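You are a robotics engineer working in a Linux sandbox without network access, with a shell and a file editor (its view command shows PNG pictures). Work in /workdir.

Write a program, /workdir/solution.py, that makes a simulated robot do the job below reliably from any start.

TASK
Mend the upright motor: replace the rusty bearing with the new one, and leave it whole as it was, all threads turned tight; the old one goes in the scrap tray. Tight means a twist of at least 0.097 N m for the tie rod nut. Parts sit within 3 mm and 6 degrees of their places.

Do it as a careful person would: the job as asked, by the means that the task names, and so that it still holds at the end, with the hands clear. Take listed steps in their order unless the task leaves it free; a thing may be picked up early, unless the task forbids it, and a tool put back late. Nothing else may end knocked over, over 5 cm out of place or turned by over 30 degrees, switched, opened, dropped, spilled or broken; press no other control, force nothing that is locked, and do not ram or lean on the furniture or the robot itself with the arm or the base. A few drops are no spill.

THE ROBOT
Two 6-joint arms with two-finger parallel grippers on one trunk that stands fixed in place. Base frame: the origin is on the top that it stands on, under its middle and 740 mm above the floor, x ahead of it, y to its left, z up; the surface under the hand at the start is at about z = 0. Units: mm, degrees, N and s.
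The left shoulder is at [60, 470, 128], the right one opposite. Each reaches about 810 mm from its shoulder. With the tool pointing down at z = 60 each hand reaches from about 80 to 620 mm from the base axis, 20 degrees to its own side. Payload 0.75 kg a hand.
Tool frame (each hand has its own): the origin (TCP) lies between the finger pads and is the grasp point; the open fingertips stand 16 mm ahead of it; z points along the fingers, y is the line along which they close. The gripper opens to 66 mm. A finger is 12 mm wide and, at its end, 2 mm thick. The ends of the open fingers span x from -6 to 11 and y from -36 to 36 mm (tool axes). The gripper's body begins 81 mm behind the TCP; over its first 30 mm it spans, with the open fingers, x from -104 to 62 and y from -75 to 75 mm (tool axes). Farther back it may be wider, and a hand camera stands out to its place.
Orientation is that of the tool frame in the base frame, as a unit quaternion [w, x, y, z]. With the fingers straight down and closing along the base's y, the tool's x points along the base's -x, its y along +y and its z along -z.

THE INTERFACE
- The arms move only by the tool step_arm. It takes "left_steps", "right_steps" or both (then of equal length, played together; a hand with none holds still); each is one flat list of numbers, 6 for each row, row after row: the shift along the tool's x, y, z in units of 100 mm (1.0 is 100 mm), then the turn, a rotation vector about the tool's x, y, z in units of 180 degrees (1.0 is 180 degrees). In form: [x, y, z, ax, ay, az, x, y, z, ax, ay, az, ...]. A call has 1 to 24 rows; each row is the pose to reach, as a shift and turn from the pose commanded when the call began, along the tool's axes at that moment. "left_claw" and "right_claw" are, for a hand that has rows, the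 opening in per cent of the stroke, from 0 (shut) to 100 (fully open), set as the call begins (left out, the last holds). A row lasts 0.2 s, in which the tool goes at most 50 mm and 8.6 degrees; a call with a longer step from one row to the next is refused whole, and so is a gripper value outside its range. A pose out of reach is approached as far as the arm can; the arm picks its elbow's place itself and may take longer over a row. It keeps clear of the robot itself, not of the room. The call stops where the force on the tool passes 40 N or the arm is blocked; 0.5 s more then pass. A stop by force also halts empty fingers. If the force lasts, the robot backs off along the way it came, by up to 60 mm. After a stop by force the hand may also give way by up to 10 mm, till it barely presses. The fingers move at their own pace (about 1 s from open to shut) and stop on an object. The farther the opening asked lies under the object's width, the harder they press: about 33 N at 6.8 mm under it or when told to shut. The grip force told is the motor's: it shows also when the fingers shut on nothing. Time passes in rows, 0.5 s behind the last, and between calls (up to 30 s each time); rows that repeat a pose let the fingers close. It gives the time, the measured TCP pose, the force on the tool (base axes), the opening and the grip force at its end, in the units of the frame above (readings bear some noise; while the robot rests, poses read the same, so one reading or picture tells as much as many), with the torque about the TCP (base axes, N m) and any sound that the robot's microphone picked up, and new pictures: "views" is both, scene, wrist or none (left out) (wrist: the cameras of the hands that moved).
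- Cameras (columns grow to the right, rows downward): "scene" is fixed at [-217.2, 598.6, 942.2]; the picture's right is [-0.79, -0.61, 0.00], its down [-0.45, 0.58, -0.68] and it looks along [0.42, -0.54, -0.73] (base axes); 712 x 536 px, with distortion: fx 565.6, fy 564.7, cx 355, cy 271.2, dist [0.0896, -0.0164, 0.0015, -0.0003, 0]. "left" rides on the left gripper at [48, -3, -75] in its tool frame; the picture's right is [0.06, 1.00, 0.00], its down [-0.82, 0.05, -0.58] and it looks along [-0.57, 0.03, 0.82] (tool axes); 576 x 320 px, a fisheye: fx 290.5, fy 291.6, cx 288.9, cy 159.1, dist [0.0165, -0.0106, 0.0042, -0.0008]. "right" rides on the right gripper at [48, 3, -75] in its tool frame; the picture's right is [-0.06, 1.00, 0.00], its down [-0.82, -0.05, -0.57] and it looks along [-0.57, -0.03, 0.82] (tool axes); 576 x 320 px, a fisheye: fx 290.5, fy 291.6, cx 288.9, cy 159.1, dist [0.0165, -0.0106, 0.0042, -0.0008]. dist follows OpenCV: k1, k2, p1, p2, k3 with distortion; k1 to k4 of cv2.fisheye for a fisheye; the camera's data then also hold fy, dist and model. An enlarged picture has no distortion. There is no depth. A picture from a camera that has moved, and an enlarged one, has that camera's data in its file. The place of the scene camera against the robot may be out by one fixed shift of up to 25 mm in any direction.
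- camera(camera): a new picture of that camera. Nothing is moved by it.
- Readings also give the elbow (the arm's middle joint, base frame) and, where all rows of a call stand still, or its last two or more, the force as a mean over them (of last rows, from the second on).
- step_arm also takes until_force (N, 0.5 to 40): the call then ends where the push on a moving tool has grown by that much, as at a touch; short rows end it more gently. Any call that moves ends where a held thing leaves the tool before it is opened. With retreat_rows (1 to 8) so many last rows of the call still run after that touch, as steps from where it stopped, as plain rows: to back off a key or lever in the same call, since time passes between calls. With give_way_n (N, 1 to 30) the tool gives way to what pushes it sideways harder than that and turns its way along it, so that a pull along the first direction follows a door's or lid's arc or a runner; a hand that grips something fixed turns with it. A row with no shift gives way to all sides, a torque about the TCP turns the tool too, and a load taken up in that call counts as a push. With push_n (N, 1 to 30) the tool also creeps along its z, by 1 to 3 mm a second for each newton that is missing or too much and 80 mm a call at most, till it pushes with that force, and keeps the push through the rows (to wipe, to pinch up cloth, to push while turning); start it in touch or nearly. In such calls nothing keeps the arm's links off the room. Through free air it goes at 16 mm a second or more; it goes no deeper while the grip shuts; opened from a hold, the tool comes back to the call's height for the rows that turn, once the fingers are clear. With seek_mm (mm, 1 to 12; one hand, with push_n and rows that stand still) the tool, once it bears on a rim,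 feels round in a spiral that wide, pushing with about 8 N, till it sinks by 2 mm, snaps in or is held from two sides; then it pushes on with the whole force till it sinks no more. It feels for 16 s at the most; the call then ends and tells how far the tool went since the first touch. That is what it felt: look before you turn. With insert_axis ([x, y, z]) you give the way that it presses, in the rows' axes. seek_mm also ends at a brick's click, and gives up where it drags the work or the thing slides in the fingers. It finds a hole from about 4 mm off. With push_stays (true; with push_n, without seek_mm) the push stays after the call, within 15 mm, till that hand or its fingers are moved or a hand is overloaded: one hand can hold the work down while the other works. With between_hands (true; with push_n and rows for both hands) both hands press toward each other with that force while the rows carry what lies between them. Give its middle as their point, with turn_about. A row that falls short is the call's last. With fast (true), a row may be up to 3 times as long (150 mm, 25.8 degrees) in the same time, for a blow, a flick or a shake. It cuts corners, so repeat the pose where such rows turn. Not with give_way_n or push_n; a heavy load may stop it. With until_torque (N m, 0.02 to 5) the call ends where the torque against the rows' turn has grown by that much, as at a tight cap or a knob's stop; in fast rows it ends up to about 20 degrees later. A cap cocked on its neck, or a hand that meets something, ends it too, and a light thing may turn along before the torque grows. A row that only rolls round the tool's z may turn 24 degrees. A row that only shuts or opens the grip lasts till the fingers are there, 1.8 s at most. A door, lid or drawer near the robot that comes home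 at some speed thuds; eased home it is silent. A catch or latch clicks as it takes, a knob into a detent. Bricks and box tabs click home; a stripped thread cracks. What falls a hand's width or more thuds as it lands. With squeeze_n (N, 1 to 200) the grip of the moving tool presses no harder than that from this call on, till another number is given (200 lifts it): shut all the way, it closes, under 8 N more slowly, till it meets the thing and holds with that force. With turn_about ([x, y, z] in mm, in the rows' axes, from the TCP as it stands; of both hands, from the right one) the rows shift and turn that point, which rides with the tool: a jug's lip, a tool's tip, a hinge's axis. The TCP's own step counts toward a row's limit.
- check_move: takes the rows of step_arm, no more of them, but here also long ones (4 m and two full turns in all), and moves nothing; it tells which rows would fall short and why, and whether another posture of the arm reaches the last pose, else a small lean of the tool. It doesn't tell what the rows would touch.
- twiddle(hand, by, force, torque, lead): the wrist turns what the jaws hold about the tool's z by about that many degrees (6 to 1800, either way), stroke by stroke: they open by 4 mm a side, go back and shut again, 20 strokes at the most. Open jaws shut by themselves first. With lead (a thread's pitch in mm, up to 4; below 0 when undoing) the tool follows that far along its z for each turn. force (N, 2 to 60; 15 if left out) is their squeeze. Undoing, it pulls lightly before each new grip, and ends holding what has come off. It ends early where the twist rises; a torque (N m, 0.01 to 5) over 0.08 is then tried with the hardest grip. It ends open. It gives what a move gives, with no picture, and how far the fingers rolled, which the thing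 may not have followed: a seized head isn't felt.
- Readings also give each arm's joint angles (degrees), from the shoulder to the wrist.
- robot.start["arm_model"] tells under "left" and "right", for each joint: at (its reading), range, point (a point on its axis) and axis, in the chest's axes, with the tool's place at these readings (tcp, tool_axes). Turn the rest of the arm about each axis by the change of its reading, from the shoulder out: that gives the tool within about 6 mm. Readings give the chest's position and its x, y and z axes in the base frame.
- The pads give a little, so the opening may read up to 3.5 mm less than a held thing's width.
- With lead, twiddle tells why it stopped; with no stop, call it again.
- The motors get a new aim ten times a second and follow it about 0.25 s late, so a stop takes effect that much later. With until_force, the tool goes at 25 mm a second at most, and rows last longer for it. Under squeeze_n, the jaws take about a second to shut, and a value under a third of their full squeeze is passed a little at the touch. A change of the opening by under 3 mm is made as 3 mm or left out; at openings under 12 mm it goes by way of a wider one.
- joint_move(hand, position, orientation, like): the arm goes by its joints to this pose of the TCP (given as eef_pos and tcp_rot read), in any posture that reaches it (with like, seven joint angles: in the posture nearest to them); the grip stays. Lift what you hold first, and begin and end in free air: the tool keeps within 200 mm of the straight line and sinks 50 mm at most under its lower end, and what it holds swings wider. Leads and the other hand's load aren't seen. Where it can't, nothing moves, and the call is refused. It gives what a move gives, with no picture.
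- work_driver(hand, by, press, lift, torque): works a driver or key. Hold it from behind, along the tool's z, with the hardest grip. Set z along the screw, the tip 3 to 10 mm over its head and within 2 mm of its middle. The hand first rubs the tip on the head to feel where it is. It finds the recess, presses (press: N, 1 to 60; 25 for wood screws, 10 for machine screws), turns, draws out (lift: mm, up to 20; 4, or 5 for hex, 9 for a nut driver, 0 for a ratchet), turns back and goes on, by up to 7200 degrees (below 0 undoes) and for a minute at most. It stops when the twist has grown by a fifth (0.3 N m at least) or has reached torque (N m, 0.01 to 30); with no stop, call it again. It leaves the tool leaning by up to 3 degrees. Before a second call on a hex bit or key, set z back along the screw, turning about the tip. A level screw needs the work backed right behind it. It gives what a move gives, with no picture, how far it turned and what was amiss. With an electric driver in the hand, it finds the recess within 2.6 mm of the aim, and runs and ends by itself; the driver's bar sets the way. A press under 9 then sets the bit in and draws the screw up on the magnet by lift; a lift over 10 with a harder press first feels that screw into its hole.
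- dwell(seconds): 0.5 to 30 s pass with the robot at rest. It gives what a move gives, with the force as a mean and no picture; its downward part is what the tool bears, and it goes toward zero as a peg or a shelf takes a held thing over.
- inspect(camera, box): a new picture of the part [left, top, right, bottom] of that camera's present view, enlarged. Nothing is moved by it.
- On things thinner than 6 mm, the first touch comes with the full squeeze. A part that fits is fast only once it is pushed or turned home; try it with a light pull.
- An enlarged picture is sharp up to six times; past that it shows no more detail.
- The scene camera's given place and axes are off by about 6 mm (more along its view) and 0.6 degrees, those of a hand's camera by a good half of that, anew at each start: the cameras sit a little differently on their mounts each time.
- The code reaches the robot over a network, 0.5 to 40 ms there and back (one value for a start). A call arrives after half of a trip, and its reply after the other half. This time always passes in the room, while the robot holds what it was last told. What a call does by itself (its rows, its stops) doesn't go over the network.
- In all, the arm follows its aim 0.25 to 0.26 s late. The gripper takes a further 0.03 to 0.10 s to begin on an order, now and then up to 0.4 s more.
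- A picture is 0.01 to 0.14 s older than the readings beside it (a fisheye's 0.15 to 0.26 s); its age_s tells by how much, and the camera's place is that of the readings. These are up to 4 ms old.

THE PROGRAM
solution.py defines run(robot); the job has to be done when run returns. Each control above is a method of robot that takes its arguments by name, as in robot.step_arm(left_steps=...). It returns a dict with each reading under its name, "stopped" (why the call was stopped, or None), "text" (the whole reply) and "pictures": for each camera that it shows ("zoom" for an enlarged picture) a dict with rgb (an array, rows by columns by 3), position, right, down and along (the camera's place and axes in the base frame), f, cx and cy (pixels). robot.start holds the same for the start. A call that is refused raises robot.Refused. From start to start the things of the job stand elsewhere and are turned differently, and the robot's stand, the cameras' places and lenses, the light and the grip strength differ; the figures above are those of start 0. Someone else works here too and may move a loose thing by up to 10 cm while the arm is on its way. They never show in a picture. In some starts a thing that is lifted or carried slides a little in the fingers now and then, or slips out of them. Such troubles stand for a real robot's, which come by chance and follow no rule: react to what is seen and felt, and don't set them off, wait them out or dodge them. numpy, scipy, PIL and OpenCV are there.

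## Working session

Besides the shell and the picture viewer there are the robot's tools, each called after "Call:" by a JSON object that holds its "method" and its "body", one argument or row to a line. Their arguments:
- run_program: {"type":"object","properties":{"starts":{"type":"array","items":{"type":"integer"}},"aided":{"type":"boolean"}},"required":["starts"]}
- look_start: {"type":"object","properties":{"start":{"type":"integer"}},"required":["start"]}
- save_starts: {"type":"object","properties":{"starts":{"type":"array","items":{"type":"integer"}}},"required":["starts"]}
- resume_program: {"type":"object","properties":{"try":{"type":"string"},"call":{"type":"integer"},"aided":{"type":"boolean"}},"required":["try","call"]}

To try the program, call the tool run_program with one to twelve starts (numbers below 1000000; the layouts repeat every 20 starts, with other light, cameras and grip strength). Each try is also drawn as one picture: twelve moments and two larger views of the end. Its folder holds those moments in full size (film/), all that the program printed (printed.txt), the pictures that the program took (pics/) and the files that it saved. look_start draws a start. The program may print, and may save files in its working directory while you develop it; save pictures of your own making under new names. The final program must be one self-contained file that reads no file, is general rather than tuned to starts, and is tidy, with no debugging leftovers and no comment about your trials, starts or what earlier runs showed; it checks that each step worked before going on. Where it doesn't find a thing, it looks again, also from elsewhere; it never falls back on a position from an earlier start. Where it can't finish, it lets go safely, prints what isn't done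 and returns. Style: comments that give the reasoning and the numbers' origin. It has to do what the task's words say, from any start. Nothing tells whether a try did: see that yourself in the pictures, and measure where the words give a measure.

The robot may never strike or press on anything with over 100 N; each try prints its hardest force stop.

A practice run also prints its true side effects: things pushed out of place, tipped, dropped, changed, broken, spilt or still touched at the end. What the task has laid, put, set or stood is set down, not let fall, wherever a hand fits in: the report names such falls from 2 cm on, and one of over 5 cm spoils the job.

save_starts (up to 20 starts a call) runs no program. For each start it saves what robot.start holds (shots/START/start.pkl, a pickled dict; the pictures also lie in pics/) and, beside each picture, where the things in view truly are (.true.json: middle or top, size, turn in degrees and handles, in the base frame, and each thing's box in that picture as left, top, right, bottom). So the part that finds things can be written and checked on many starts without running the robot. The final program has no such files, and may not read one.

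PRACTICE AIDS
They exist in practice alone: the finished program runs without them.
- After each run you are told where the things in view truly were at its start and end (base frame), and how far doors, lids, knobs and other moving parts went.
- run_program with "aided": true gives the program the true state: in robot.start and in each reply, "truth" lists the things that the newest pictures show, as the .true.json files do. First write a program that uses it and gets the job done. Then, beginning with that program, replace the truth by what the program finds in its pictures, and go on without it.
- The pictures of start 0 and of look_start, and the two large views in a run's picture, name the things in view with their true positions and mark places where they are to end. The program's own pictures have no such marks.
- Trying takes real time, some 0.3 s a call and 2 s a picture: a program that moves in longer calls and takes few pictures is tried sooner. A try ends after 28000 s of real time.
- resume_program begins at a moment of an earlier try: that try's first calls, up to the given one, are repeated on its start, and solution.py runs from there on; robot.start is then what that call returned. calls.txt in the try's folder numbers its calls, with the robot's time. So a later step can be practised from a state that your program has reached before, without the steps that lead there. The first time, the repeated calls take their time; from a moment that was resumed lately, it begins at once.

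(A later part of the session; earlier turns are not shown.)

```bash
cd /workdir; cat src/40_arm.py
```

```text
# ---------------------------------------------------------------- the arms

class Arm(Eye):
    """One arm: its kinematics, the errors of its readings, and moves that allow for friction."""

    JOINTS = [0, 1, 3, 4, 5, 6]  # the third of the seven readings is a fixed dummy
    # A joint sticks until its aim is this far off (degrees; measured by slow sweeps).
    STICK = np.array([0.3, 0.55, 0.5, 0.13, 0.13, 0.3])
    SWING = (-64.0, 76.7)  # check_move: beyond these the first joint would meet the robot's body
    WRIST = -200.0 * UP  # where the three wrist axes meet, in the tool's frame
    REACH = 605.0  # from the shoulder to there
    # The controller ignores aims that change by under half a degree; a small roll and back
    # before them makes it take them.
    WAKE = np.array([0, 0, 0, 0, 0, 3.0])

    def __init__(self, robot, name):
        super().__init__(robot, name)
        start = robot.start
        model = start["arm_model"][name]
        chest = Pose(start["chest position"], np.array(start["chest axes"]).T)
        self.zero = np.array(model["at"])[self.JOINTS]
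        self.limits = np.array(model["range"])[self.JOINTS] + np.outer([0, 3, 8, 3, 3, 3], [1, -1])
        self.limits[0] = np.array(self.SWING) + (0.4, -0.4)
        self.limits[4, 0] = 12  # through a straight wrist, the joints beside it would spin round
        self.points = chest.at(np.array(model["point"])[self.JOINTS])
        self.axes = unit(np.array(model["axis"])[self.JOINTS] @ chest.R.T)
        tool_axes = Rotation.from_matrix(np.array(model["tool_axes"]).T).as_matrix()
        self.home = chest @ Pose(model["tcp"], tool_axes)
        self.shoulder = self.points[1]
        self.sense = -self.axes[0, 2]  # +1 where the last joint counts anticlockwise from above
        self.errors = np.zeros(9)  # offsets of the six joints, and of the arm's foot
        self.sightings = []  # joint angles, and the tool's true pose at them
        self.trim = np.zeros(6)  # what the nearest sighting adds to the model
        self.mount = Pose()  # the camera in the tool's frame
        self.snapped = False  # whether a push fit has been heard going home
        self.read(start)
        self.mount = self.reading.inverse() @ self.lens.camera
        self.sag = np.zeros(6)  # learnt on the way, on top of the usual droop
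        self.aim = self.aim_for(self.q)  # the joint angles last commanded
        self.in_step = False  # whether those are known exactly
        self.load, self.held = None, None  # the part in the hand, and its pose in the tool's frame
        self.calibrated = False

    # -- kinematics

    def chain(self, q):
        """Tool pose at these joint angles, with each joint's axis and a point on it."""
        link, axes, points = Pose(), [], []
        for axis, point, Q in zip(self.axes, self.points,
                                  turn(self.axes * (q - self.zero)[:, None])):
            axes.append(link.R @ axis)
            points.append(link.at(point))
            link = link @ Pose(point - Q @ point, Q)
        return link @ self.home, np.array(axes), np.array(points)

    def forward(self, q, point=(0, 0, 0)):
        """Tool pose, and how a point of it moves and turns per degree of each joint."""
        tool, axes, points = self.chain(q)
        return tool, np.vstack([np.radians(np.cross(axes, tool.at(point) - points)).T, axes.T])

    def inverse(self, pose, q):
        """Joint angles near q for a pose, or None if there are none."""
        q = np.array(q, float)
        for _ in range(25):
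            tool, J = self.forward(q)
            gap = tool.gap(pose)
            if np.abs(gap).max() < 2e-3:
                return q
            step = np.linalg.solve(J.T @ J + 1e-3 * np.eye(6), J.T @ gap)
            q += step * min(1, 25 / np.abs(step).max())
        return None

    def modelled(self, q, errors):
        return self.forward(q + errors[:6])[0].moved(errors[6:])

    def tool_at(self, q):
        """Where the tool truly is at these readings, as far as is known."""
        tool = self.modelled(q, self.errors)
        return tool.nudged(self.trim, tool.p)

    @property
    def tool(self):
        return self.tool_at(self.q)

    def joints_for(self, pose, near=None):
        """Readings at which the tool truly has this pose, or None if it can't get there."""
        pose = pose.nudged(-self.trim, pose.p).moved(-self.errors[6:])
        wrist = pose.at(self.WRIST) - self.shoulder
        swing = -self.sense * heading(wrist)
        if norm(wrist) > self.REACH or swing - self.errors[0] > self.SWING[1]:
            return None
        # Without a posture to stay near: elbow up, wrist bent down, rolled as the pose needs.
        roll = wrap(swing + self.sense * heading(-pose.R[:, 0]))
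        q = self.inverse(pose, [swing, 10, 75, 0, 90, roll] if near is None else near)
        if q is None:
            return None
        if q[4] < 0:  # the same pose with the wrist bent the other way
            q[3:] = wrap(q[3] + 180), -q[4], wrap(q[5] + 180)
        q -= self.errors[:6]
        if near is None:
            q[5] = wrap(q[5])
        return q if ((q > self.limits[:, 0]) & (q < self.limits[:, 1])).all() else None

    # -- what the hand camera teaches about the readings

    def misfit(self, errors, frame=Pose()):
        """How ill these errors suit the sightings, if those are moved by `frame`.

        The wrist's offsets are some degrees, the other joints' about one.
        """
        gaps = [self.modelled(q, errors).gap(frame @ seen) * [1, 1, 1, 3, 3, 3]
                for q, seen in self.sightings]
        return np.r_[np.ravel(gaps) / 0.6, errors / [1, 0.7, 0.7, 2.5, 2.5, 3, 4, 4, 1.5]]

    @staticmethod
    def apart(a, b):
        return norm((a - b) * [1, 1, 1, 0.5, 0.5, 0.05])

    def recall(self, q):
        """Takes the trim from the sighting nearest to q; it fades over some 20 degrees."""
        if self.sightings:
            there, seen = min(self.sightings, key=lambda s: self.apart(s[0], q))
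            fade = np.exp(-(self.apart(there, q) / 20) ** 2)
            self.trim = self.modelled(there, self.errors).gap(seen) * fade

    def sighted(self, tool):
        """Takes in the tool's true pose as seen just now; it replaces older ones from here."""
        self.sightings = [s for s in self.sightings if self.apart(s[0], self.q) > 2.5]
        self.sightings.append((self.q, tool))
        self.refit(least_squares(self.misfit, self.errors, loss="soft_l1", max_nfev=12).x)

    def refit(self, errors, frame=Pose()):
        self.errors, self.sightings = errors, [(q, frame @ seen) for q, seen in self.sightings]
        self.recall(self.q)
        self.camera = self.tool @ self.mount

    # -- readings and raw moves

    def read(self, reply):
        side = self.name
        w, x, y, z = reply[side + "_tcp_rot"]
        self.reading = Pose(reply[side + "_eef_pos"], Rotation.from_quat([x, y, z, w]).as_matrix())
        # Angles and pose are both rounded (0.1 degree, 0.1 mm); together they tell more.
        q = np.array(reply[side + "_joint angles"])[self.JOINTS]
        tool, J = self.forward(q)
        self.q = q + np.linalg.solve(J.T @ J + np.eye(6), J.T @ tool.gap(self.reading))
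        self.camera = self.tool @ self.mount
        self.width = reply[side + "_width"]
        self.push = reply[side + "_wrist_force"][2]  # it includes some 4 N of friction
        self.twist = np.array(reply[side + "_ft_torque"]) @ self.reading.R[:, 2]
        self.snapped |= any(sound in reply.get("text", "") for sound in ("snap", "click"))
        self.rested = False
        return reply

    def rest(self):
        """Waits till the arm is still: a picture is a quarter second older than its readings."""
        self.read(self.robot.dwell(seconds=0.5))
        self.rested = True

    def play(self, aims, claw=None, **options):
        """Sends joint aims as rows; `claw` is an opening in mm. Returns why it stopped, if so."""
        aims = np.array(aims)
        aims[:, 0] = aims[:, 0].clip(*self.SWING)
        if claw is not None:
            options[self.name + "_claw"] = float(np.clip(claw / 0.66, 0, 100))
        for chunk in np.array_split(aims, -(-len(aims) // 24)):
            start = self.forward(self.aim)[0].inverse()
            steps = [start @ self.forward(q)[0] for q in chunk]
            options[self.name + "_steps"] = [float(v) for step in steps
                                             for v in (*step.p / 100, *angles(step.R) / 180)]
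            try:
                stopped = self.read(self.robot.step_arm(**options))["stopped"]
            except self.robot.Refused as refusal:
                raise Trouble(f"a move was refused: {refusal}") from refusal
            self.aim = chunk[-1]
            # After a stop, or rows that fell short, the command is about where the arm is.
            if stopped or np.abs(self.aim - self.q).max() > 6:
                self.aim, self.in_step = self.aim_for(self.q), False
                return stopped or "short of its aim"
        return None

    def get_in_step(self):
        """Rows count from the last command, which can't be read; a joint move sets it outright."""
        aim = self.aim_for(self.q)
        pose = self.forward(aim)[0]
        x, y, z, w = Rotation.from_matrix(pose.R).as_quat().tolist()
        try:
            self.read(self.robot.joint_move(hand=self.name, position=pose.p.tolist(),
                                            orientation=[w, x, y, z],
                                            like=np.insert(aim, 2, 0).tolist()))
        except self.robot.Refused:
            return
        self.aim, self.sag, self.in_step = aim, np.zeros(6), True

    def aim_for(self, q):
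        """Shoulder and elbow droop (measured); the shoulder the more, the farther it reaches."""
        out = norm((self.chain(q)[2][4] - self.shoulder)[:2])
        return q - self.sag - [0, 0.003 * (out - 80), 0.5, 0, 0, 0]

    def ramp(self, start, end, mm=35.0):
        """Aims that lead evenly from one set of angles to another, within a row's limits."""
        rates = np.array([self.forward(q)[1] @ (end - start) for q in np.linspace(start, end, 3)])
        n = int(max(norm(rates[:, :3]).max() / mm, norm(rates[:, 3:]).max() / 7.5)) + 1
        return list(np.linspace(start, end, n + 1)[1:])

    def drive(self, path, mm=35.0, **options):
        """Takes the joints along a path, aiming each past its end by as much as it sticks."""
        end, before = path[-1], ([self.q] + list(path))[-2]
        way = np.clip((end - before) / 0.1, -1, 1)
        aims = [self.aim]
        for via in [*path[:-1], end + way * self.STICK]:
            aims += self.ramp(aims[-1], self.aim_for(via), mm)
        if len(aims) == 2:
            aims.insert(1, aims[1] - np.sign(end[5]) * self.WAKE)
        return self.play(aims[1:], **options)

    def learn_sag(self, q):
        """In free air, how far the joints have missed q tells how they sag."""
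        self.sag += 0.5 * np.clip(self.q - q, -1, 1)

    def line(self, goal, **options):
        """Moves the tool on a straight line through free air."""
        start, path = self.tool, [self.q]
        gap = start.gap(goal)
        n = int(max(norm(gap[:3]) / 30, norm(gap[3:]) / 20)) + 1
        for k in np.arange(1, n + 1) / n:
            path.append(self.joints_for(start.nudged(k * gap, start.p), path[-1]))
            if path[-1] is None:
                raise Trouble(f"the {self.name} arm can't reach {goal.p.round()}")
        stopped = self.drive(path[1:], **options)
        if not stopped:
            self.learn_sag(path[-1])
        return stopped

    def shifted(self, by, turned=np.zeros(3)):
        pose = self.forward(self.aim)[0]
        aim = self.inverse(pose.nudged(np.r_[by, turned], pose.at(TIP * UP)), self.aim)
        if aim is None:
            raise Trouble(f"the {self.name} arm is at the end of its reach")
        return aim

    def shift(self, by, turned=np.zeros(3), mm=3.0, **options):
        """Shifts the aim, and turns it about the fingertips.

        Unlike with `line`, the fine setting and each joint's lead over friction stay.
        """
        steps = np.linspace(0, 1, int(norm(by) / mm) + 2)[1:]
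        return self.play([self.shifted(k * by, k * turned) for k in steps], **options)

    def roll(self, by):
        """Turns the last joint alone (anticlockwise), which leaves the tool's axis where it is."""
        steps = np.linspace(0, by * self.sense, int(abs(by) / 20) + 2)[1:]
        return self.play(self.aim + np.outer(steps, np.eye(6)[5]))

    def claw(self, opening):
        self.play([self.aim], claw=opening)

    def relax(self):
        """Aims each joint at where it is, so that nothing springs when the fingers let go."""
        self.play([self.aim_for(self.q)] * 2)

    def wrist_step(self, point, gap):
        """A turn of the three wrist joints that closes most of a gap in x, y and yaw at a point."""
        J = self.forward(self.q + self.errors[:6], point)[1][[0, 1, 5], 3:]
        step = np.linalg.solve(J.T @ J + 0.02 * np.eye(3), J.T @ gap[[0, 1, 5]])
        return np.r_[0, 0, 0, 0.6 * step]

    def settle(self, goal, point=TIP * UP, mm=0.5, height=1.2):
        """Brings a point of the tool to where the goal pose has it, in spite of friction.

        The big joints land a millimetre or two off, anew each time. So they only set the height;
        the wrist, which sticks least, is tried again and again until the point is in place.
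        """
        lever = Pose(point)
        for _ in range(20):
            gap = (self.tool @ lever).gap(goal @ lever)
            if abs(gap[2]) > height or norm(gap[:2]) > 6 or norm(gap[3:5]) > 2:
                self.line(goal)
            elif norm(gap[:2]) > mm or abs(gap[5]) > 2 * mm:
                aim = self.aim + self.wrist_step(point, gap)
                self.play([aim - np.sign(aim[5]) * self.WAKE, aim])
            else:
                return True
        return False

    def lower(self, goal, point, mm, force):
        """Goes down step by step, with a point kept over its goal, till it is there or bears."""
        lever = Pose(point)
        for _ in range(25):
            gap = (self.tool @ lever).gap(goal @ lever)
            if gap[2] > -0.5 or self.push > force:
                return
            aim = self.shifted(np.clip(gap[2], -mm, -2) * UP) + self.wrist_step(point, gap)
            if self.play([aim - np.sign(aim[5]) * self.WAKE / 3, aim]):
                return

    # -- the hand camera

    def look(self, point=None, radius=np.inf):
        """A picture from the hand, placed where the hand truly is, with the fingers masked."""
        if not self.rested:
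            self.rest()
        view = super().look(point, radius)
        finger = np.array([(-1.6, 0, TIP), (8.5, 0, TIP), (8.5, 1.6, TIP), (-23, 6, -45),
                           (20, 29, -45), (20, 75, -30), (-23, 75, -45)]) + self.width / 2 * Y
        for side in (-1, 1):
            view.cover(self.mount.local(finger * [1, side, 1]))
        return view

    def calibrate(self):
        """Finds how the camera sits on the hand, from the outline of the open fingertips."""
        view = self.look(self.tool.p, 40)
        view.camera, view.free[:] = self.mount, 1
        match = Match(view, finger_shape(self.width), Pose(), self.mount.p, [3.5] * 3 + [0.35] * 3)
        if match.search(70).refine().score > 0.5:
            self.mount = match.pose.inverse() @ self.mount
            self.calibrated, self.rested = True, False
```

```bash
cd /workdir; cat src/50_bench.py
```

```text
# ---------------------------------------------------------------- the things on the bench

class Solid:
    """Room that something takes: an upright prism, a rectangle grown by a radius.

    Unless it is single, it also stands mirrored in the x and y axes.
    """

    def __init__(self, top, radius=0.0, half=(0, 0), at=(0, 0), single=False):
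        self.top, self.radius, self.half, self.at, self.single = top, radius, half, at, single

    def distance(self, P):
        xy = P[..., :2] if self.single else np.abs(P[..., :2])
        side = norm((np.abs(xy - self.at) - self.half).clip(0)) - self.radius
        end = np.maximum(P[..., 2] - self.top, -P[..., 2])
        return np.hypot(side.clip(0), end.clip(0)) + np.maximum(side, end).clip(None, 0)


class Thing:
    """Something that the cameras have to find. Its pose is None until they have."""

    rings = {}  # height: radii of the circles by which a first search knows it
    period = 360  # it looks the same after a turn by so much; 0 if it is round
    doubt = (2, 2, 2, 1, 1)  # in the place that a first search gives: mm, then degrees of tilt

    def __init__(self, name):
        self.name, self.pose = name, None
        self.last = None  # its last pose, while it is missing

    def likeness(self, view, level, xs, ys):
        return np.mean([view.rings(level + z, radii, xs, ys) for z, radii in self.rings.items()], 0)

    def distance(self, P):
        P = (self.pose or self.last).local(P)
        return np.min([solid.distance(P) for solid in self.solids], 0)

    def candidates(self, view, low, high, level=0.0):
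        """Places within a rectangle where the picture looks like this thing, best first."""
        step = self.radius ** 0.5 / 3.3  # 0.8 mm for a nut, 3 mm for the motor
        xs, ys = (np.arange(low[i], high[i], step) for i in (0, 1))
        score = self.likeness(view, level, xs, ys).astype(np.float32)
        size = int(self.radius / step) * 2 + 1
        i, j = np.nonzero((score > 0.15) & (score == cv2.dilate(score, np.ones((size, size)))))
        return [np.array([xs[j[k]], ys[i[k]], level]) for k in np.argsort(-score[i, j])]

    def match(self, view, guess, doubt, turns=None):
        """The best fit to a close-up, from a rough pose and the turns that it might have."""
        if turns is None:
            turns = np.arange(0, min(self.period, 180) or 1, self.yaw_step)
        spread = [*doubt, self.yaw_step / 2.5 if self.period else 0]
        middle = guess.at(self.height / 2 * UP)
        fits = [Match(view, self.shape, pose, middle, spread).search().refine()
                for pose in around(guess, turns)]
        return max(fits, key=lambda fit: fit.score)

    def match_found(self, view, place):
        """The best fit at a place that a search has given. What has fallen may lie askew."""
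        fit = self.match(view, Pose(place), self.doubt)
        if self.last is None or self.last.p[2] < 10:
            return fit
        doubt = [self.radius ** 0.5] * 2 + [8, 7, 7]
        best = max((self.match(view, Pose(place, turn(tilt)), doubt)
                    for tilt in (0 * X, *20 * radial(np.arange(0, 360, 60)))),
                   key=lambda other: other.score)
        best.score *= 0.9  # so much is gained just by the wider choice
        return best if best.score > fit.score else fit

    def is_it(self, fit):
        return fit.score > GOOD

    def bounds(self, place):
        """The middle and radius of a close-up of it."""
        return place + self.height / 2 * UP, 1.25 * self.radius + 7

    def lose(self, last):
        self.pose, self.last = None, last

    def place_at(self, pose):
        """Takes a seen pose; of the turns that look alike, the one nearest to the last counts."""
        off = pose.yaw - (self.pose or self.last or pose).yaw
        pose, = around(pose, [wrap(off, self.period or 1e-6) - off])
        if pose.tilt < 5:  # no more than a match's error
            pose = upright(flat(pose.p, max(pose.p[2], 0)), pose.yaw)
        self.pose, self.last = pose, None


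class Motor(Thing):
    rings = {48: [84], 135: [55], 152: [22.5]}
    radius, height, yaw_step = 120.0, 153.0, 15
    doubt = (7.5, 7.5, 10, 3, 3)  # no camera has been set right yet when it is searched for
    solids = [Solid(10, half=(84, 84)), Solid(15, 6.6, at=(73.1, 73.1)),  # plate and its bolts
              Solid(49, 84), Solid(54.5, 6.6, at=(52.1, 52.1)),  # flange and its bolts
              Solid(123, 63), Solid(114, half=(25, 26), at=(-65, 0), single=True),  # body, box
              Solid(125, 10, (0, 68)), Solid(ROD_TOP, 4, at=(0, 68)), Solid(SHAFT_TOP, 8)]
    housing = housing_shape()
    shape = Shape(housing, shield_shape(SHIELD_SEAT))


class Tray(Thing):
    radius, height, period, yaw_step = 86.0, TRAY_RIM, 180, 20
    doubt = (16, 16, 2, 1, 1)  # the red patch is off its middle where a part of it is hidden
    solids = [Solid(TRAY_FLOOR, half=TRAY_HALF)] + [
        Solid(TRAY_RIM, 3, (TRAY_HALF - 3) * along, (TRAY_HALF - 3) * along[::-1])
        for along in np.eye(2)]
    shape = tray_shape()

    def likeness(self, view, level, xs, ys):
        """It is the only large red thing."""
        image, shown = view.plan(level + TRAY_RIM / 2, xs, ys)
        red = shown & (image[..., 0] > 1.6 * image[..., 1:].max(2) + 10)
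        return cv2.GaussianBlur(red.astype(np.float32), (0, 0), 35 / (xs[1] - xs[0]))


# How far a grip may lean: to push a part on to the motor without its swivelling, and just to
# carry it, before the hand meets the bench.
GENTLE, STEEP = 24, 48


class Part(Thing):
    """A thing that is taken in the hand. `seat` is its place in the motor's frame."""

    tips = 3.0  # the fingertips come down to this far above its foot
    pad = 3.0  # its axis lies here along the tool's x: 3 is the middle of the fingertips
    sides = {0: 0.0}  # the ways round to grip it, where that makes a difference, with their costs

    def __init__(self, name, seat):
        super().__init__(name)
        self.seat = Pose(seat)

    @property
    def alike(self):
        """Turns about its axis that make no difference to the hand or to the motor."""
        return np.arange(0, 360, self.period or 15)

    def grip(self, lean, side=0):
        """Its pose in the tool's frame, for a tool that leans about the line it closes along."""
        a = np.radians(lean)  # the lower corner of the 10 mm wide fingertip keeps its height
        touch = (self.tips + 4 * np.cos(a) + 5 * abs(np.sin(a))) * UP
        return Pose((self.pad, 0, TIP - 4)) @ Pose(touch, downward(side, lean)).inverse()

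    def grips(self, steepest=GENTLE):
        """Grips with their costs. Leaning forward gives the camera too flat a view."""
        return [((lean / (18 if lean > 0 else 25)) ** 2 + price, self.grip(lean, side))
                for lean in range(-steepest, steepest + 1, 4) for side, price in self.sides.items()]

    def hooks(self):
        """Like grips, but with the shut fingertips set on top of it, and the hand at any roll."""
        hooks = []
        for lean, roll in product(range(20, 57, 3), range(0, 360, 15)):
            R = downward(0, lean) @ turn(roll * UP)
            corner = np.abs(R[2, :2]) @ (5, 1.6)  # the tips' lowest corner is so far under them
            tips = Pose((-5, 0, self.height + corner), R)  # there they catch a bearing's bore
            hooks.append(((lean / 50) ** 2, Pose((3, 0, TIP)) @ tips.inverse()))
        return hooks

    def held_in(self, width):
        """The pads give by up to 3.5 mm, and a nut is 2 mm wider across its corners."""
        return self.width - 4 < width < self.width + 2

    def outline(self):
        """Points round it, in its own frame."""
        e = radial(np.arange(0, 360, 30.0))
        return np.vstack([flat(s.at, z) + (s.radius + np.abs(e[:, :2]) @ s.half)[:, None] * e
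                          for s in self.solids for z in (0, s.top)])


class Nut(Part):
    rings = {11: [4.6, 6.5]}
    radius, height, period, yaw_step = 7.5, 11.0, 60, 20
    solids, shape = [Solid(11, 7.5)], nut_shape()
    width, opening = 13.0, 26.0
    pad = 0.0  # on the wrist's axis, so that a roll turns it in place
    entry, rest = ROD_TOP, THREAD_START  # its foot's height where it meets the motor, and stops


class Bearing(Part):
    rings = {11: [8, 10.4, 14.8, 17]}
    radius, height, period, yaw_step = 17.5, 11.0, 0, 1
    solids, shape = [Solid(11, 17.5)], bearing_shape()
    width, opening = 35.0, 52.0
    entry, rest = SHAFT_TOP, BEARING_SEAT

    def __init__(self, name, rusty):
        super().__init__(name, BEARING_SEAT * UP)
        self.rusty = rusty

    def is_it(self, fit):
        """Rust shows 1.3 to 1.6 times as much red as green, steel about as much of each."""
        face = np.multiply.outer((9.4, 12.6, 16), radial(np.arange(0, 360, 15))) + self.height * UP
        red, green, _ = np.median(fit.view.colours(fit.view.project(fit.pose.at(face))), (0, 1))
        return super().is_it(fit) and (red > 1.2 * green) == self.rusty


class Shield(Part):
    rings = {10: [55], 27: [22.5]}
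    radius, height, period, yaw_step = 78.0, 28.0, 180, 15
    doubt = (5, 5, 2, 1, 1)
    solids, shape = [Solid(13, 56), Solid(28, 23.5), Solid(11, 10, (0, 68))], shield_shape()
    width, opening = 47.0, 66.0
    tips = 13.5  # by the hub, between the ribs
    alike = np.zeros(1)  # it goes back the way round that it was
    sides = {side: abs(wrap(side, 180)) / 90 for side in range(0, 360, 60)}  # best, both lugs show
    entry, rest = ROD_TOP, SHIELD_SEAT


SPARE = 4.0 * UP  # a part that has slid up in the fingers is let go by up to so much too high
BACK = Pose(-45 * UP)  # drawn back by so much from a grip, the camera sees the whole part
HOVER = 45.0  # lifted by so much, a part is well clear of the tray's rim, or of the rods


@lru_cache
def hand_points(opening):
    """Points on the hand in the tool's frame, and the room that each of them should have."""
    points = []
    for z in (16, 9, 2, -6, -16, -28, -40, -54, -70):  # the fingers are wedges
        x0, x1, y0, y1 = (np.interp(-z, (-16, 16, 40, 54, 70), edge) for edge in (
            (-2, -13, -22, -28, -20), (9, 15, 20, 28, 20), (0, 3, 5, 6, 6), (2, 16, 25, 27, 27)))
        points += [(x, side * (opening / 2 + y), z) for x in np.linspace(x0, x1, 3)
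                   for y in (y0, y1) for side in (-1, 1)]
    points += [(x, y, z) for x in (-18, 0, 18) for y in range(-76, 77, 19) for z in (-72, -101)]
    points += [(x, y, z) for y in (-21, 0, 21) for x, z in  # the rail; a bracket on its back
               ((-38, -85), (-63, -110), (-82, -103), (-101, -94), (-115, -122), (-94, -131))]
    points += [(x, y, z) for y in (-11, 11) for x, z in ((52, -72), (62, -84), (52, -95))]  # camera
    points = np.array(points, float)
    return points, np.interp(-points[:, 2], (-TIP, 72), (1.5, 18))


class Bench:
    """All that stands on the bench, and the search for tool poses and ways that keep clear."""

    LOW, HIGH = (-50, -520), (520, 520)  # the part of its top that the arms can reach
    # The robot's own fixed parts: the mast's foot, clamp and leaning pole, and the arms' feet.
    FIXED = [(Pose(), Solid(40, 51)), (Pose(), Solid(80, 38)),
             (Pose((0, 0, 50), turn(-19 * Y)), Solid(600, 24)),
             *((Pose((60, y, 0)), solid) for y in (-470, 470)
               for solid in (Solid(25, 112), Solid(180, 72)))]

    def __init__(self):
        self.motor, self.tray = Motor("motor"), Tray("scrap tray")
        self.nuts = [Nut(f"{name} nut", (0, y, NUT_SEAT))
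                     for name, y in zip(("first", "second"), RODS)]
        self.shield = Shield("end shield", SHIELD_SEAT * UP)
        self.old, self.new = Bearing("rusty bearing", True), Bearing("new bearing", False)
        self.things = [self.motor, self.tray, *self.nuts, self.shield, self.old, self.new]
        self.clutter = []  # points of the top where something unknown was seen
        self.spots = {}  # the places on it that are kept for parts

    def seat(self, part, z=None):
        """A part's pose on the motor: in its seat, or with its foot at z above that."""
        seat = self.motor.pose @ part.seat
        return seat if z is None else Pose(flat(seat.p, z), seat.R)

    def mounted(self, part):
        """Whether a part is on its rods or shaft."""
        if part.pose is None or not isinstance(part, Part):
            return False
        off = part.pose.p - self.seat(part).p
        return norm(off[:2]) < 4 and part.rest - 9 < part.pose.p[2] < part.entry and part.pose.tilt < 5

    def on_motor(self, pose):
        return pose.p[2] > 100 and norm((pose.p - self.motor.pose.p)[:2]) < 100

    def distance(self, P, but=None):
        """From each point to the nearest thing, or to where a missing one was; not to the top."""
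        return np.min([solid.distance(pose.local(P)) for pose, solid in self.FIXED]
                      + [thing.distance(P) for thing in self.things
                         if (thing.pose or thing.last) and thing is not but], 0)

    def hides(self, point, eye, but):
        """Whether a known thing lies at a point, or between it and the eye."""
        ray = point + np.outer(np.arange(0, 300, 3.0), unit(eye - point))
        return self.distance(ray, but).min() < 1

    def motor_shape(self):
        """The motor as it stands now."""
        if self.mounted(self.shield):
            return self.motor.shape
        bearings = [bearing_shape(b.pose.p[2]) for b in (self.old, self.new) if self.mounted(b)]
        return Shape(self.motor.housing, inside_shape(), *bearings)

    def clearance(self, arm, q, opening, but=None, more=0.0):
        """Least ratio of the room there is to the room wanted, over the hand and the forearm."""
        tool, (points, wanted) = arm.tool_at(q), hand_points(round(opening))
        if more and arm.load:
            load = arm.held.at(arm.load.outline())
            points, wanted = np.vstack([points, load]), np.r_[wanted, np.zeros(len(load))]
        wrist, elbow = tool.at(arm.WRIST), arm.chain(q)[2][2]
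        links = np.vstack([np.linspace(tool.at(-130 * UP), wrist, 3), np.linspace(wrist, elbow, 8)])
        P = np.vstack([tool.at(points), links])
        room = np.minimum(self.distance(P, but), P[:, 2]) - np.r_[0 * wanted, [40] * len(links)]
        return (room / (np.r_[wanted, [20] * len(links)] + more)).min()

    @staticmethod
    def overreach(tool):
        """How far the hand reaches into the back of the bench, where the leaflet's easel stands.

        That is 265 mm high and leans away by half of its height.
        """
        x, _, z = tool.at(hand_points(66)[0]).T
        return beyond((x - z / 2)[z < 280].max(initial=0), 245)

    def stance(self, arm, held, poses, opening, but=None, rise=0.0):
        """Of these poses for a held frame, the easiest to take: its cost and the tool's pose.

        From there the hand must be able to draw back, and to go straight up by `rise`.
        """
        best = np.inf, None
        for pose in poses:
            tool = pose @ held.inverse()
            q = arm.joints_for(tool)
            # Corrections need some swing too; and near the shoulder the arm is in its own way.
            if q is None or q[0] > arm.limits[0, 1] - 0.7 or min(
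                    norm((p - arm.shoulder)[:2]) for p in (tool.p, tool.at(arm.WRIST))) < 200:
                continue
            # Away from a stretched elbow, a sharp wrist, the joints' ends and the leaflet.
            cost = ((beyond(45, q[2]) / 15) ** 2 + (beyond(q[4], 100) / 12) ** 2
                    + (beyond(q[0], 73) / 4) ** 2 + (q[5] / 300) ** 2
                    + (beyond(abs(q[5]), 150) / 15) ** 2 + (q[3] / 80) ** 2
                    + (self.overreach(tool) / 30) ** 2
                    + norm(pose.p - poses[0].p) / 10)  # of several places, the first is the best
            if cost < best[0] and all(arm.joints_for(away, q) is not None
                                      for away in (tool @ BACK, tool.moved(rise * UP))):
                ratio = self.clearance(arm, q, opening, but)
                cost += 6 * beyond(1, ratio) if ratio > (0.35 if opening else 0.1) else np.inf
                best = min(best, (cost, tool), key=lambda option: option[0])
        return best

    def plan(self, arms, grips, stops, opening, but=None, rise=0.0):
        """The arm and grip that serve all stops best. Each stop is a list of poses to choose from.

        Returns their cost and, if there is a way, the arm, the grip and the tool's poses.
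        """
        best, least = None, np.inf
        for price, held in sorted(grips, key=lambda grip: grip[0]):
            for k, arm in enumerate(arms):
                cost, tools = price + 0.3 * k, []  # the first arm is preferred
                for poses in stops:
                    if cost < least:
                        extra, tool = self.stance(arm, held, poses, opening, but, rise)
                        cost, tools = cost + extra, tools + [tool]
                if cost < least:
                    best, least = (arm, held, tools), cost
        return least, best

    def slide(self, arms, arm, tool, part):
        """A short, clear way for a hooked part to where a grip gets at it, or None.

        It is a shift, and a turn that stands the hand up as it goes.
        """
        tips, upward = tool.at(TIP * UP), unit(np.cross(UP, tool.R[:, 2]))
        steps, best, least = np.linspace(0, 1, 9)[1:, None], None, np.inf
        for mm, yaw in product(range(30, 151, 20), ANY_WAY):
            by = mm * radial(yaw)
            path = part.pose.p + steps * by + 5 * UP
            if path[-1, 0] < 30 or self.distance(path, part).min() < part.radius + 5:
                continue  # too near the bench's front edge, or to some other thing
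            cost, degrees = min(
                (np.mean([self.stance(arm, Pose(), [tool.nudged(x, tips)], 0, part)[0]
                          for x in steps * np.r_[by, degrees * upward]]) + mm / 100, degrees)
                for degrees in (0, 10, 20))
            if cost < least:
                there = around(part.pose.moved(by), part.alike)
                cost += self.plan(arms, part.grips(STEEP), [there], part.opening, part, HOVER)[0]
            if cost < least:
                best, least = (by, degrees * upward), cost
        return best

    def route(self, arm, end, opening):
        """Joint angles that lead up, across and down to `end`, no higher than the way needs."""
        def rise(q, z):
            path, tool = [q], arm.tool_at(q)
            while tool.p[2] < z - 1:
                tool = tool.moved(min(40, z - tool.p[2]) * UP)
                inward = unit(flat(arm.shoulder - tool.p))
                for pull in (0, 15, 40, 80):  # a stretched arm has to draw in as it rises
                    q = arm.joints_for(tool.moved(pull * inward), path[-1])
                    if q is not None and q[2] > min(25, path[-1][2]) - 5:
                        path, tool = path + [q], tool.moved(pull * inward)
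                        break
                else:
                    break
            return path

        def straight(a, b):
            """Turning the joints evenly would swing the hand out round the shoulder."""
            path = arm.ramp(a, b, 20)
            places = np.linspace(arm.tool_at(a).p, arm.tool_at(b).p, len(path) + 1)[1:-1]
            pulled = [arm.joints_for(Pose(p, arm.tool_at(q).R), q) for p, q in zip(places, path)]
            return path[:-1] if any(q is None for q in pulled) else pulled

        best, lowest = (0.3, None), max(arm.tool.p[2], arm.tool_at(end).p[2])
        for z in np.arange(lowest, max(lowest, 330) + 1, 25):
            up, down = rise(arm.q, z), rise(end, z)[::-1]
            across = straight(up[-1], down[0])
            ratio = min([self.clearance(arm, q, opening, more=12) for q in across]
                        + [1 - self.overreach(arm.tool_at(q)) / 200 for q in across]
                        + [self.clearance(arm, q, max(opening, arm.width)) for q in up[1:]]
                        + [self.clearance(arm, q, opening) for q in down])
            if ratio > best[0] + 0.05:
                # The corners are given twice: the arm lags, and would cut them.
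                best = ratio, up[1:] + up[1:][-1:] + across + down[:-1][:1] + down
            if ratio >= 1:
                break
        return best[1]
```

```bash
cd /workdir; sed -n 1,330p src/60_job.py
```

```text
# ---------------------------------------------------------------- looking and handling

class Worker:
    """Finds things, takes them and puts them down. What goes wrong raises Trouble."""

    def __init__(self, robot):
        self.scene, self.bench = Eye(robot, "scene"), Bench()
        self.arms = [Arm(robot, "left"), Arm(robot, "right")]
        self.arm = self.arms[0]  # the one at work; the other is parked

    # -- moving

    def travel(self, arm, goal, claw=None):
        """Takes a hand to a pose on a clear way; an empty one sets its fingers as it goes."""
        if arm is not self.arm:
            self.park(self.arm)
            self.arm = arm
        if not arm.in_step:
            arm.get_in_step()
        end, claw = arm.joints_for(goal), None if arm.load else claw
        if end is not None:
            arm.recall(end)
            end = arm.joints_for(goal, end)
        path = end is not None and self.bench.route(arm, end, arm.width if claw is None else claw)
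        if not path:
            raise Trouble(f"the {arm.name} arm has no clear way to {goal.p.round()}")
        stopped = arm.drive(path, claw=claw)
        if stopped:
            raise Trouble(f"the {arm.name} arm was stopped: {stopped}")
        arm.learn_sag(end)

    def park(self, arm):
        """Out to its own side, with the fingers above the 265 mm high leaflet."""
        place = Pose((285, 0.93 * arm.shoulder[1], 310), downward(0))
        if norm(arm.tool.p - place.p) > 25:
            self.travel(arm, place, claw=66)

    def plan(self, grips, stops, opening, but=None, arms=None, rise=0.0, needed=True):
        arms = arms or sorted(self.arms, key=lambda arm: arm is not self.arm)
        _, way = self.bench.plan(arms, grips, stops, opening, but, rise)
        if way is None and needed:
            raise Trouble(f"no hand gets at {stops[0][0].p.round()}")
        return way

    def watch(self, point, distance, arms=None, turns=ANY_WAY):
        """Points a hand camera at a place. Returns the arm."""
        # The fingertips show 26 degrees off the tool's axis. The camera sees well between open
        # fingers; past a held part it has to look on the other side.
        ahead = Pose(self.arm.mount.p + distance * turn((-14 if self.arm.load else -42) * Y) @ UP)
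        grips = [(((lean + 15) / 20) ** 2, ahead @ Pose(R=downward(0, lean).T))
                 for lean in range(-35, 16, 10)]
        arm, _, (tool,) = self.plan(grips, [around(Pose(point), turns)], 66, arms=arms)
        self.travel(arm, tool, claw=66)
        return arm

    # -- looking

    def look(self, eye, *close_up):
        """A picture in which what the hand holds is masked."""
        view = eye.look(*close_up)
        if eye is self.arm and eye.load:
            view.cover(eye.mount.local(eye.held.at(eye.load.outline())), 6)
        return view

    def spot(self, eye, thing, near=None, level=0.0):
        """Searches one camera's view of a level, and checks the likely places on close-ups."""
        bench, view = self.bench, self.look(eye)
        low, high = (bench.LOW, bench.HIGH) if near is None else (near[:2] - 130, near[:2] + 130)
        places = thing.candidates(view, low, high, level)[:30]
        if level:
            places.insert(0, flat(near, level))
        elif thing is not bench.motor:
            places = [place for place in places
                      if not bench.hides(place + thing.height * UP, view.camera.p, thing)]
        for place in places[:4]:
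            fit = thing.match_found(self.look(eye, *thing.bounds(place)), place)
            if thing.is_it(fit):
                return fit
        return None

    def search(self, thing):
        """Looks where a thing was, then with the scene camera, then all over the bench.

        Returns the camera that has found it, and the match.
        """
        def on_motor(arm):
            self.fix(self.watch(flat(last.p, 140), 200, [arm]))
            return arm, self.spot(arm, thing, last.p, 140) or self.spot(arm, thing, last.p, 122)

        def on_bench(station):
            arm = self.watch(flat(station, thing.height / 2), 330)
            return arm, self.spot(arm, thing)

        last = thing.last
        stations = [flat((x, y)) for x in (220, 70) for y in (-90, 90, -280, 280)]
        looks = [lambda: (self.scene, self.spot(self.scene, thing))]
        if last:
            stations.sort(key=lambda station: norm(station - last.p))
            looks.insert(0, partial(on_bench, last.p))
            if self.bench.on_motor(last):
                looks.insert(0, partial(on_motor, self.arm))
                looks += [partial(on_motor, arm) for arm in self.arms if arm is not self.arm]
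        for look in looks + [partial(on_bench, station) for station in stations]:
            with suppress(Trouble):
                eye, fit = look()
                if fit:
                    return eye, fit
        raise Trouble(f"the {thing.name} is nowhere to be seen")

    def find(self, thing):
        """Makes sure that a thing's place is known."""
        if not thing.pose:
            thing.place_at(self.search(thing)[1].pose)

    def fix(self, arm, mm=2.0, degrees=0.7):
        """Sees where the hand truly is, from the motor's edges. Returns the match."""
        motor, view = self.bench.motor, self.look(arm)
        fit = track(view, self.bench.motor_shape(), motor.pose, view.camera.p,
                    np.repeat([mm, degrees], 3))
        if fit.score < GOOD or fit.support < 60:
            return None
        arm.sighted(motor.pose @ fit.pose.inverse() @ arm.tool)
        return fit

    def check(self, arm, thing):
        """Takes a close look at a thing and notes its pose. False if it isn't about there."""
        bench, guess = self.bench, thing.pose
        doubt = (3, 3, 2, 1, 1) if guess.tilt < 5 else (3, 3, 3, 3, 3)
        if bench.on_motor(guess):
            self.fix(arm)
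        if bench.mounted(thing):  # then only its height is open, which the slanting view tells
            guess, doubt = Pose(bench.seat(thing, guess.p[2]).p, guess.R), (0.3, 0.3, 3, 0.7, 0.7)
        fit = thing.match(self.look(arm, *thing.bounds(guess.p)), guess, doubt,
                          [0] if thing.period == 180 else None)
        if not thing.is_it(fit):
            fit = None if bench.on_motor(guess) else self.spot(arm, thing, guess.p)
        if fit:
            thing.place_at(fit.pose)
        else:
            thing.lose(guess)
        return bool(fit)

    def check_hold(self, arm):
        """Sees how the part sits in the fingers now; it may have slid, or fallen out."""
        part, guess = arm.load, arm.tool @ arm.held
        if not part.held_in(arm.width):
            raise Trouble(f"the {part.name} has slipped from the fingers")
        fit = track(arm.look(*part.bounds(guess.p)), part.shape, guess,
                    guess.at(part.height / 2 * UP),
                    np.array([1.5, 1.5, 1.5, 3, 3, 3 if part.period else 0]))
        if fit.score < 0.85 * GOOD:  # the fingers shade it
            raise Trouble(f"the {part.name} sits askew in the fingers")
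        arm.held = arm.tool.inverse() @ fit.pose

    def free_spot(self, part, near, holds):
        """Poses for a part on a bare place of the bench: roomy, easy to reach, yet near.

        `holds` lists the ways to hold it: cost, arm and grip.
        """
        bench, options = self.bench, []
        grid = np.array([(x, y, 0.0) for x in range(50, 340, 20) for y in range(-480, 481, 20)])
        rooms = np.min([bench.distance(grid + 5 * UP, part)]
                       + [norm(grid - spot) - other.radius for other, spot in bench.spots.items()
                          if other is not part], 0) - part.radius
        for place, room in zip(grid[rooms > 18], rooms[rooms > 18]):
            cost = (beyond(60, room) / 30 + norm(place - flat(near)) / 300
                    + beyond(place[0] + part.radius, 220) / 50)
            for price, arm, held in holds:
                extra, tool = bench.stance(arm, held, around(Pose(place + SPARE), ANY_WAY[::4]),
                                           part.opening, part, HOVER)
                if tool:
                    options.append((cost + price + extra, place, arm))
        radius = part.radius + 18
        for _, place, arm in sorted(options, key=lambda option: option[0]):
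            poses = around(Pose(place), ANY_WAY)
            if (all(norm(point - place) > radius for point in bench.clutter)
                    and self.plan(part.grips(8), [poses], part.opening, part, needed=False)
                    and (arm.load or self.bare(arm, place, radius))):
                bench.spots[part] = place
                return poses
        raise Trouble(f"there is no free place for the {part.name}")

    def bare(self, arm, place, radius):
        """Whether a round patch of the bench shows no edges; shadows are too soft to count."""
        span = np.arange(-radius, radius + 1, 2.0)
        view = self.watch(place, 160 + 1.5 * radius, [arm]).look()
        image, shown = view.plan(0, place[0] + span, place[1] + span)
        slope = np.hypot(*(norm(cv2.Sobel(image, cv2.CV_32F, *k, scale=0.125))
                           for k in ((1, 0), (0, 1))))
        patch = np.hypot(span[None], span[:, None]) < radius
        i, j = np.nonzero(patch & shown & (slope > 14))
        if len(i) >= 5:
            self.bench.clutter += list(place + np.c_[span[j], span[i], 0 * i][::len(i) // 100 + 1])
        return len(i) < 5 and shown[patch].mean() > 0.7

    # -- taking and putting down

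    def approach(self, arm, part, tool, claw):
        """Looks at a part from just behind a tool pose that was planned for it.

        Returns that pose put right, or None if the part is so far off that it takes a new plan.
        """
        planned = part.pose
        self.travel(arm, tool @ BACK, claw=claw)
        if not self.check(arm, part) or np.abs(planned.gap(part.pose)).max() > 12:
            return None
        tool = part.pose @ planned.inverse() @ tool
        return None if arm.joints_for(tool, arm.q) is None else tool

    def grasp(self, part, arm, tool):
        """Grips a part and lifts it. False if it isn't where it was thought."""
        goal = self.approach(arm, part, tool, part.opening)
        if goal is None:
            return False
        if arm.line(goal, mm=12, until_force=25):
            raise Trouble(f"the hand has met something on its way to the {part.name}")
        if self.bench.mounted(part):
            self.fix(arm)
        arm.settle(goal, mm=0.9, height=1.5)
        self.shut(arm, part)
        self.lift(arm, part)
        return True

    def take(self, part, destination, steepest=GENTLE):
        """Takes a part in a grip that also serves at one of the destination's poses."""
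        for _ in range(7):
            self.find(part)
            way = self.plan(part.grips(steepest), [around(part.pose, part.alike), destination],
                            part.opening, part, rise=HOVER + 10, needed=False)
            if way is None:
                self.put_aside(part)
            elif self.grasp(part, way[0], way[2][0]):
                return way[0]
        raise Trouble(f"the {part.name} can't be got hold of")

    def spot_for(self, part):
        """Poses on a free spot that a part can be carried to, or None if no grip reaches it."""
        plans = [self.bench.plan([arm], part.grips(STEEP), [around(part.pose, part.alike)],
                                 part.opening, part, HOVER) for arm in self.arms]
        holds = [(cost, *way[:2]) for cost, way in plans if way]
        return self.free_spot(part, part.pose.p, holds) if holds else None

    def put_aside(self, part):
        """Moves a part to where it is easier to take, unless it isn't where it was thought."""
        spot = self.spot_for(part)
        if spot is None:
            self.drag(part)
            return
        arm, _, (tool, _) = self.plan(part.grips(STEEP), [around(part.pose, part.alike), spot],
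                                      part.opening, part, rise=HOVER)
        if self.grasp(part, arm, tool):
            self.set_down(arm, self.carry(arm, spot, 30))

    def drag(self, part):
        """Slides a part that no grip reaches over the bench, under the shut fingertips."""
        arm, _, (tool,) = self.plan(part.hooks(), [around(part.pose, range(0, 360, 3))], 0, part)
        move = self.bench.slide(self.arms, arm, tool, part)
        if move is None:
            raise Trouble(f"the {part.name} is hemmed in")
        goal = self.approach(arm, part, tool, 0)
        if goal is None:
            return
        arm.line(goal.moved(5 * UP), mm=8, until_force=25)
        arm.settle(goal.moved(5 * UP), mm=1, height=2)
        arm.lower(goal.moved(-UP), TIP * UP, mm=3, force=7)
        arm.shift(-4 * UP)  # 2 to 3 N, so that the tips stay down
        start = arm.tool.at(TIP * UP)
        arm.shift(*move, mm=4, until_force=25)
        part.pose = part.pose.moved(flat(arm.tool.at(TIP * UP) - start))
        arm.shift(15 * UP)
        arm.line(arm.tool @ BACK, mm=12)
        self.check(arm, part)

    def shut(self, arm, part):
        arm.claw(0)
        if not part.held_in(arm.width):
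            raise Trouble(f"the fingers have missed the {part.name}")

    def lift(self, arm, part):
        """Draws a gripped part straight up until it is clear."""
        lowest = part.pose.at(part.outline())[:, 2].min()
        rise = ROD_TOP + 15 - lowest if self.bench.on_motor(part.pose) else 25
        arm.load, arm.held, part.pose = part, arm.tool.inverse() @ part.pose, None
        stopped = arm.shift(rise * UP)
        if stopped:
            raise Trouble(f"the {part.name} did not come away: {stopped}")
        self.check_hold(arm)

    def carry(self, arm, poses, height):
        """Brings the held part to so high above the easiest of these poses; returns that pose."""
        _, _, (tool,) = self.plan([(0, arm.held)], [[pose.moved(SPARE) for pose in poses]],
                                  arm.load.opening, arms=[arm], rise=height - SPARE[2])
        tool = tool.moved(-SPARE)
        self.travel(arm, tool.moved(height * UP))
        return tool @ arm.held

    def release(self, arm):
        """Lets go, and draws the hand back to where it sees the part."""
        part = arm.load
        arm.relax()
        part.place_at(arm.tool @ arm.held)
        arm.claw(part.opening)
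        arm.load = None
        arm.line(arm.tool @ BACK, mm=12)

    def set_down(self, arm, place):
        """Lowers the held part on to a place that it hovers over, till it bears."""
        part = arm.load
        self.check_hold(arm)
        goal = place @ arm.held.inverse()
        arm.line(goal.moved(6 * UP), mm=12, until_force=25)
        if (arm.tool @ arm.held).p[2] < place.p[2] + 11:
            arm.shift((goal.p[2] - 3 - arm.tool.p[2]) * UP)  # 3 mm too deep press with 8 N
        if (arm.tool @ arm.held).p[2] > place.p[2] + 6 or not part.held_in(arm.width):
            raise Trouble(f"the {part.name} has not been set down as it should")
        self.release(arm)

    def insert(self, arm):
        """Puts the held part on its rod or shaft, as far as it goes without turning."""
        part, bench = arm.load, self.bench
        hover = part.entry + 14 - part.rest
        seat = self.carry(arm, around(bench.seat(part, part.rest), part.alike), hover)

        def at(z):
            return Pose(flat(seat.p, z), seat.R) @ arm.held.inverse()

        for _ in range(4):
            if part is not bench.shield:  # which hides the motor; earlier sightings serve then
```

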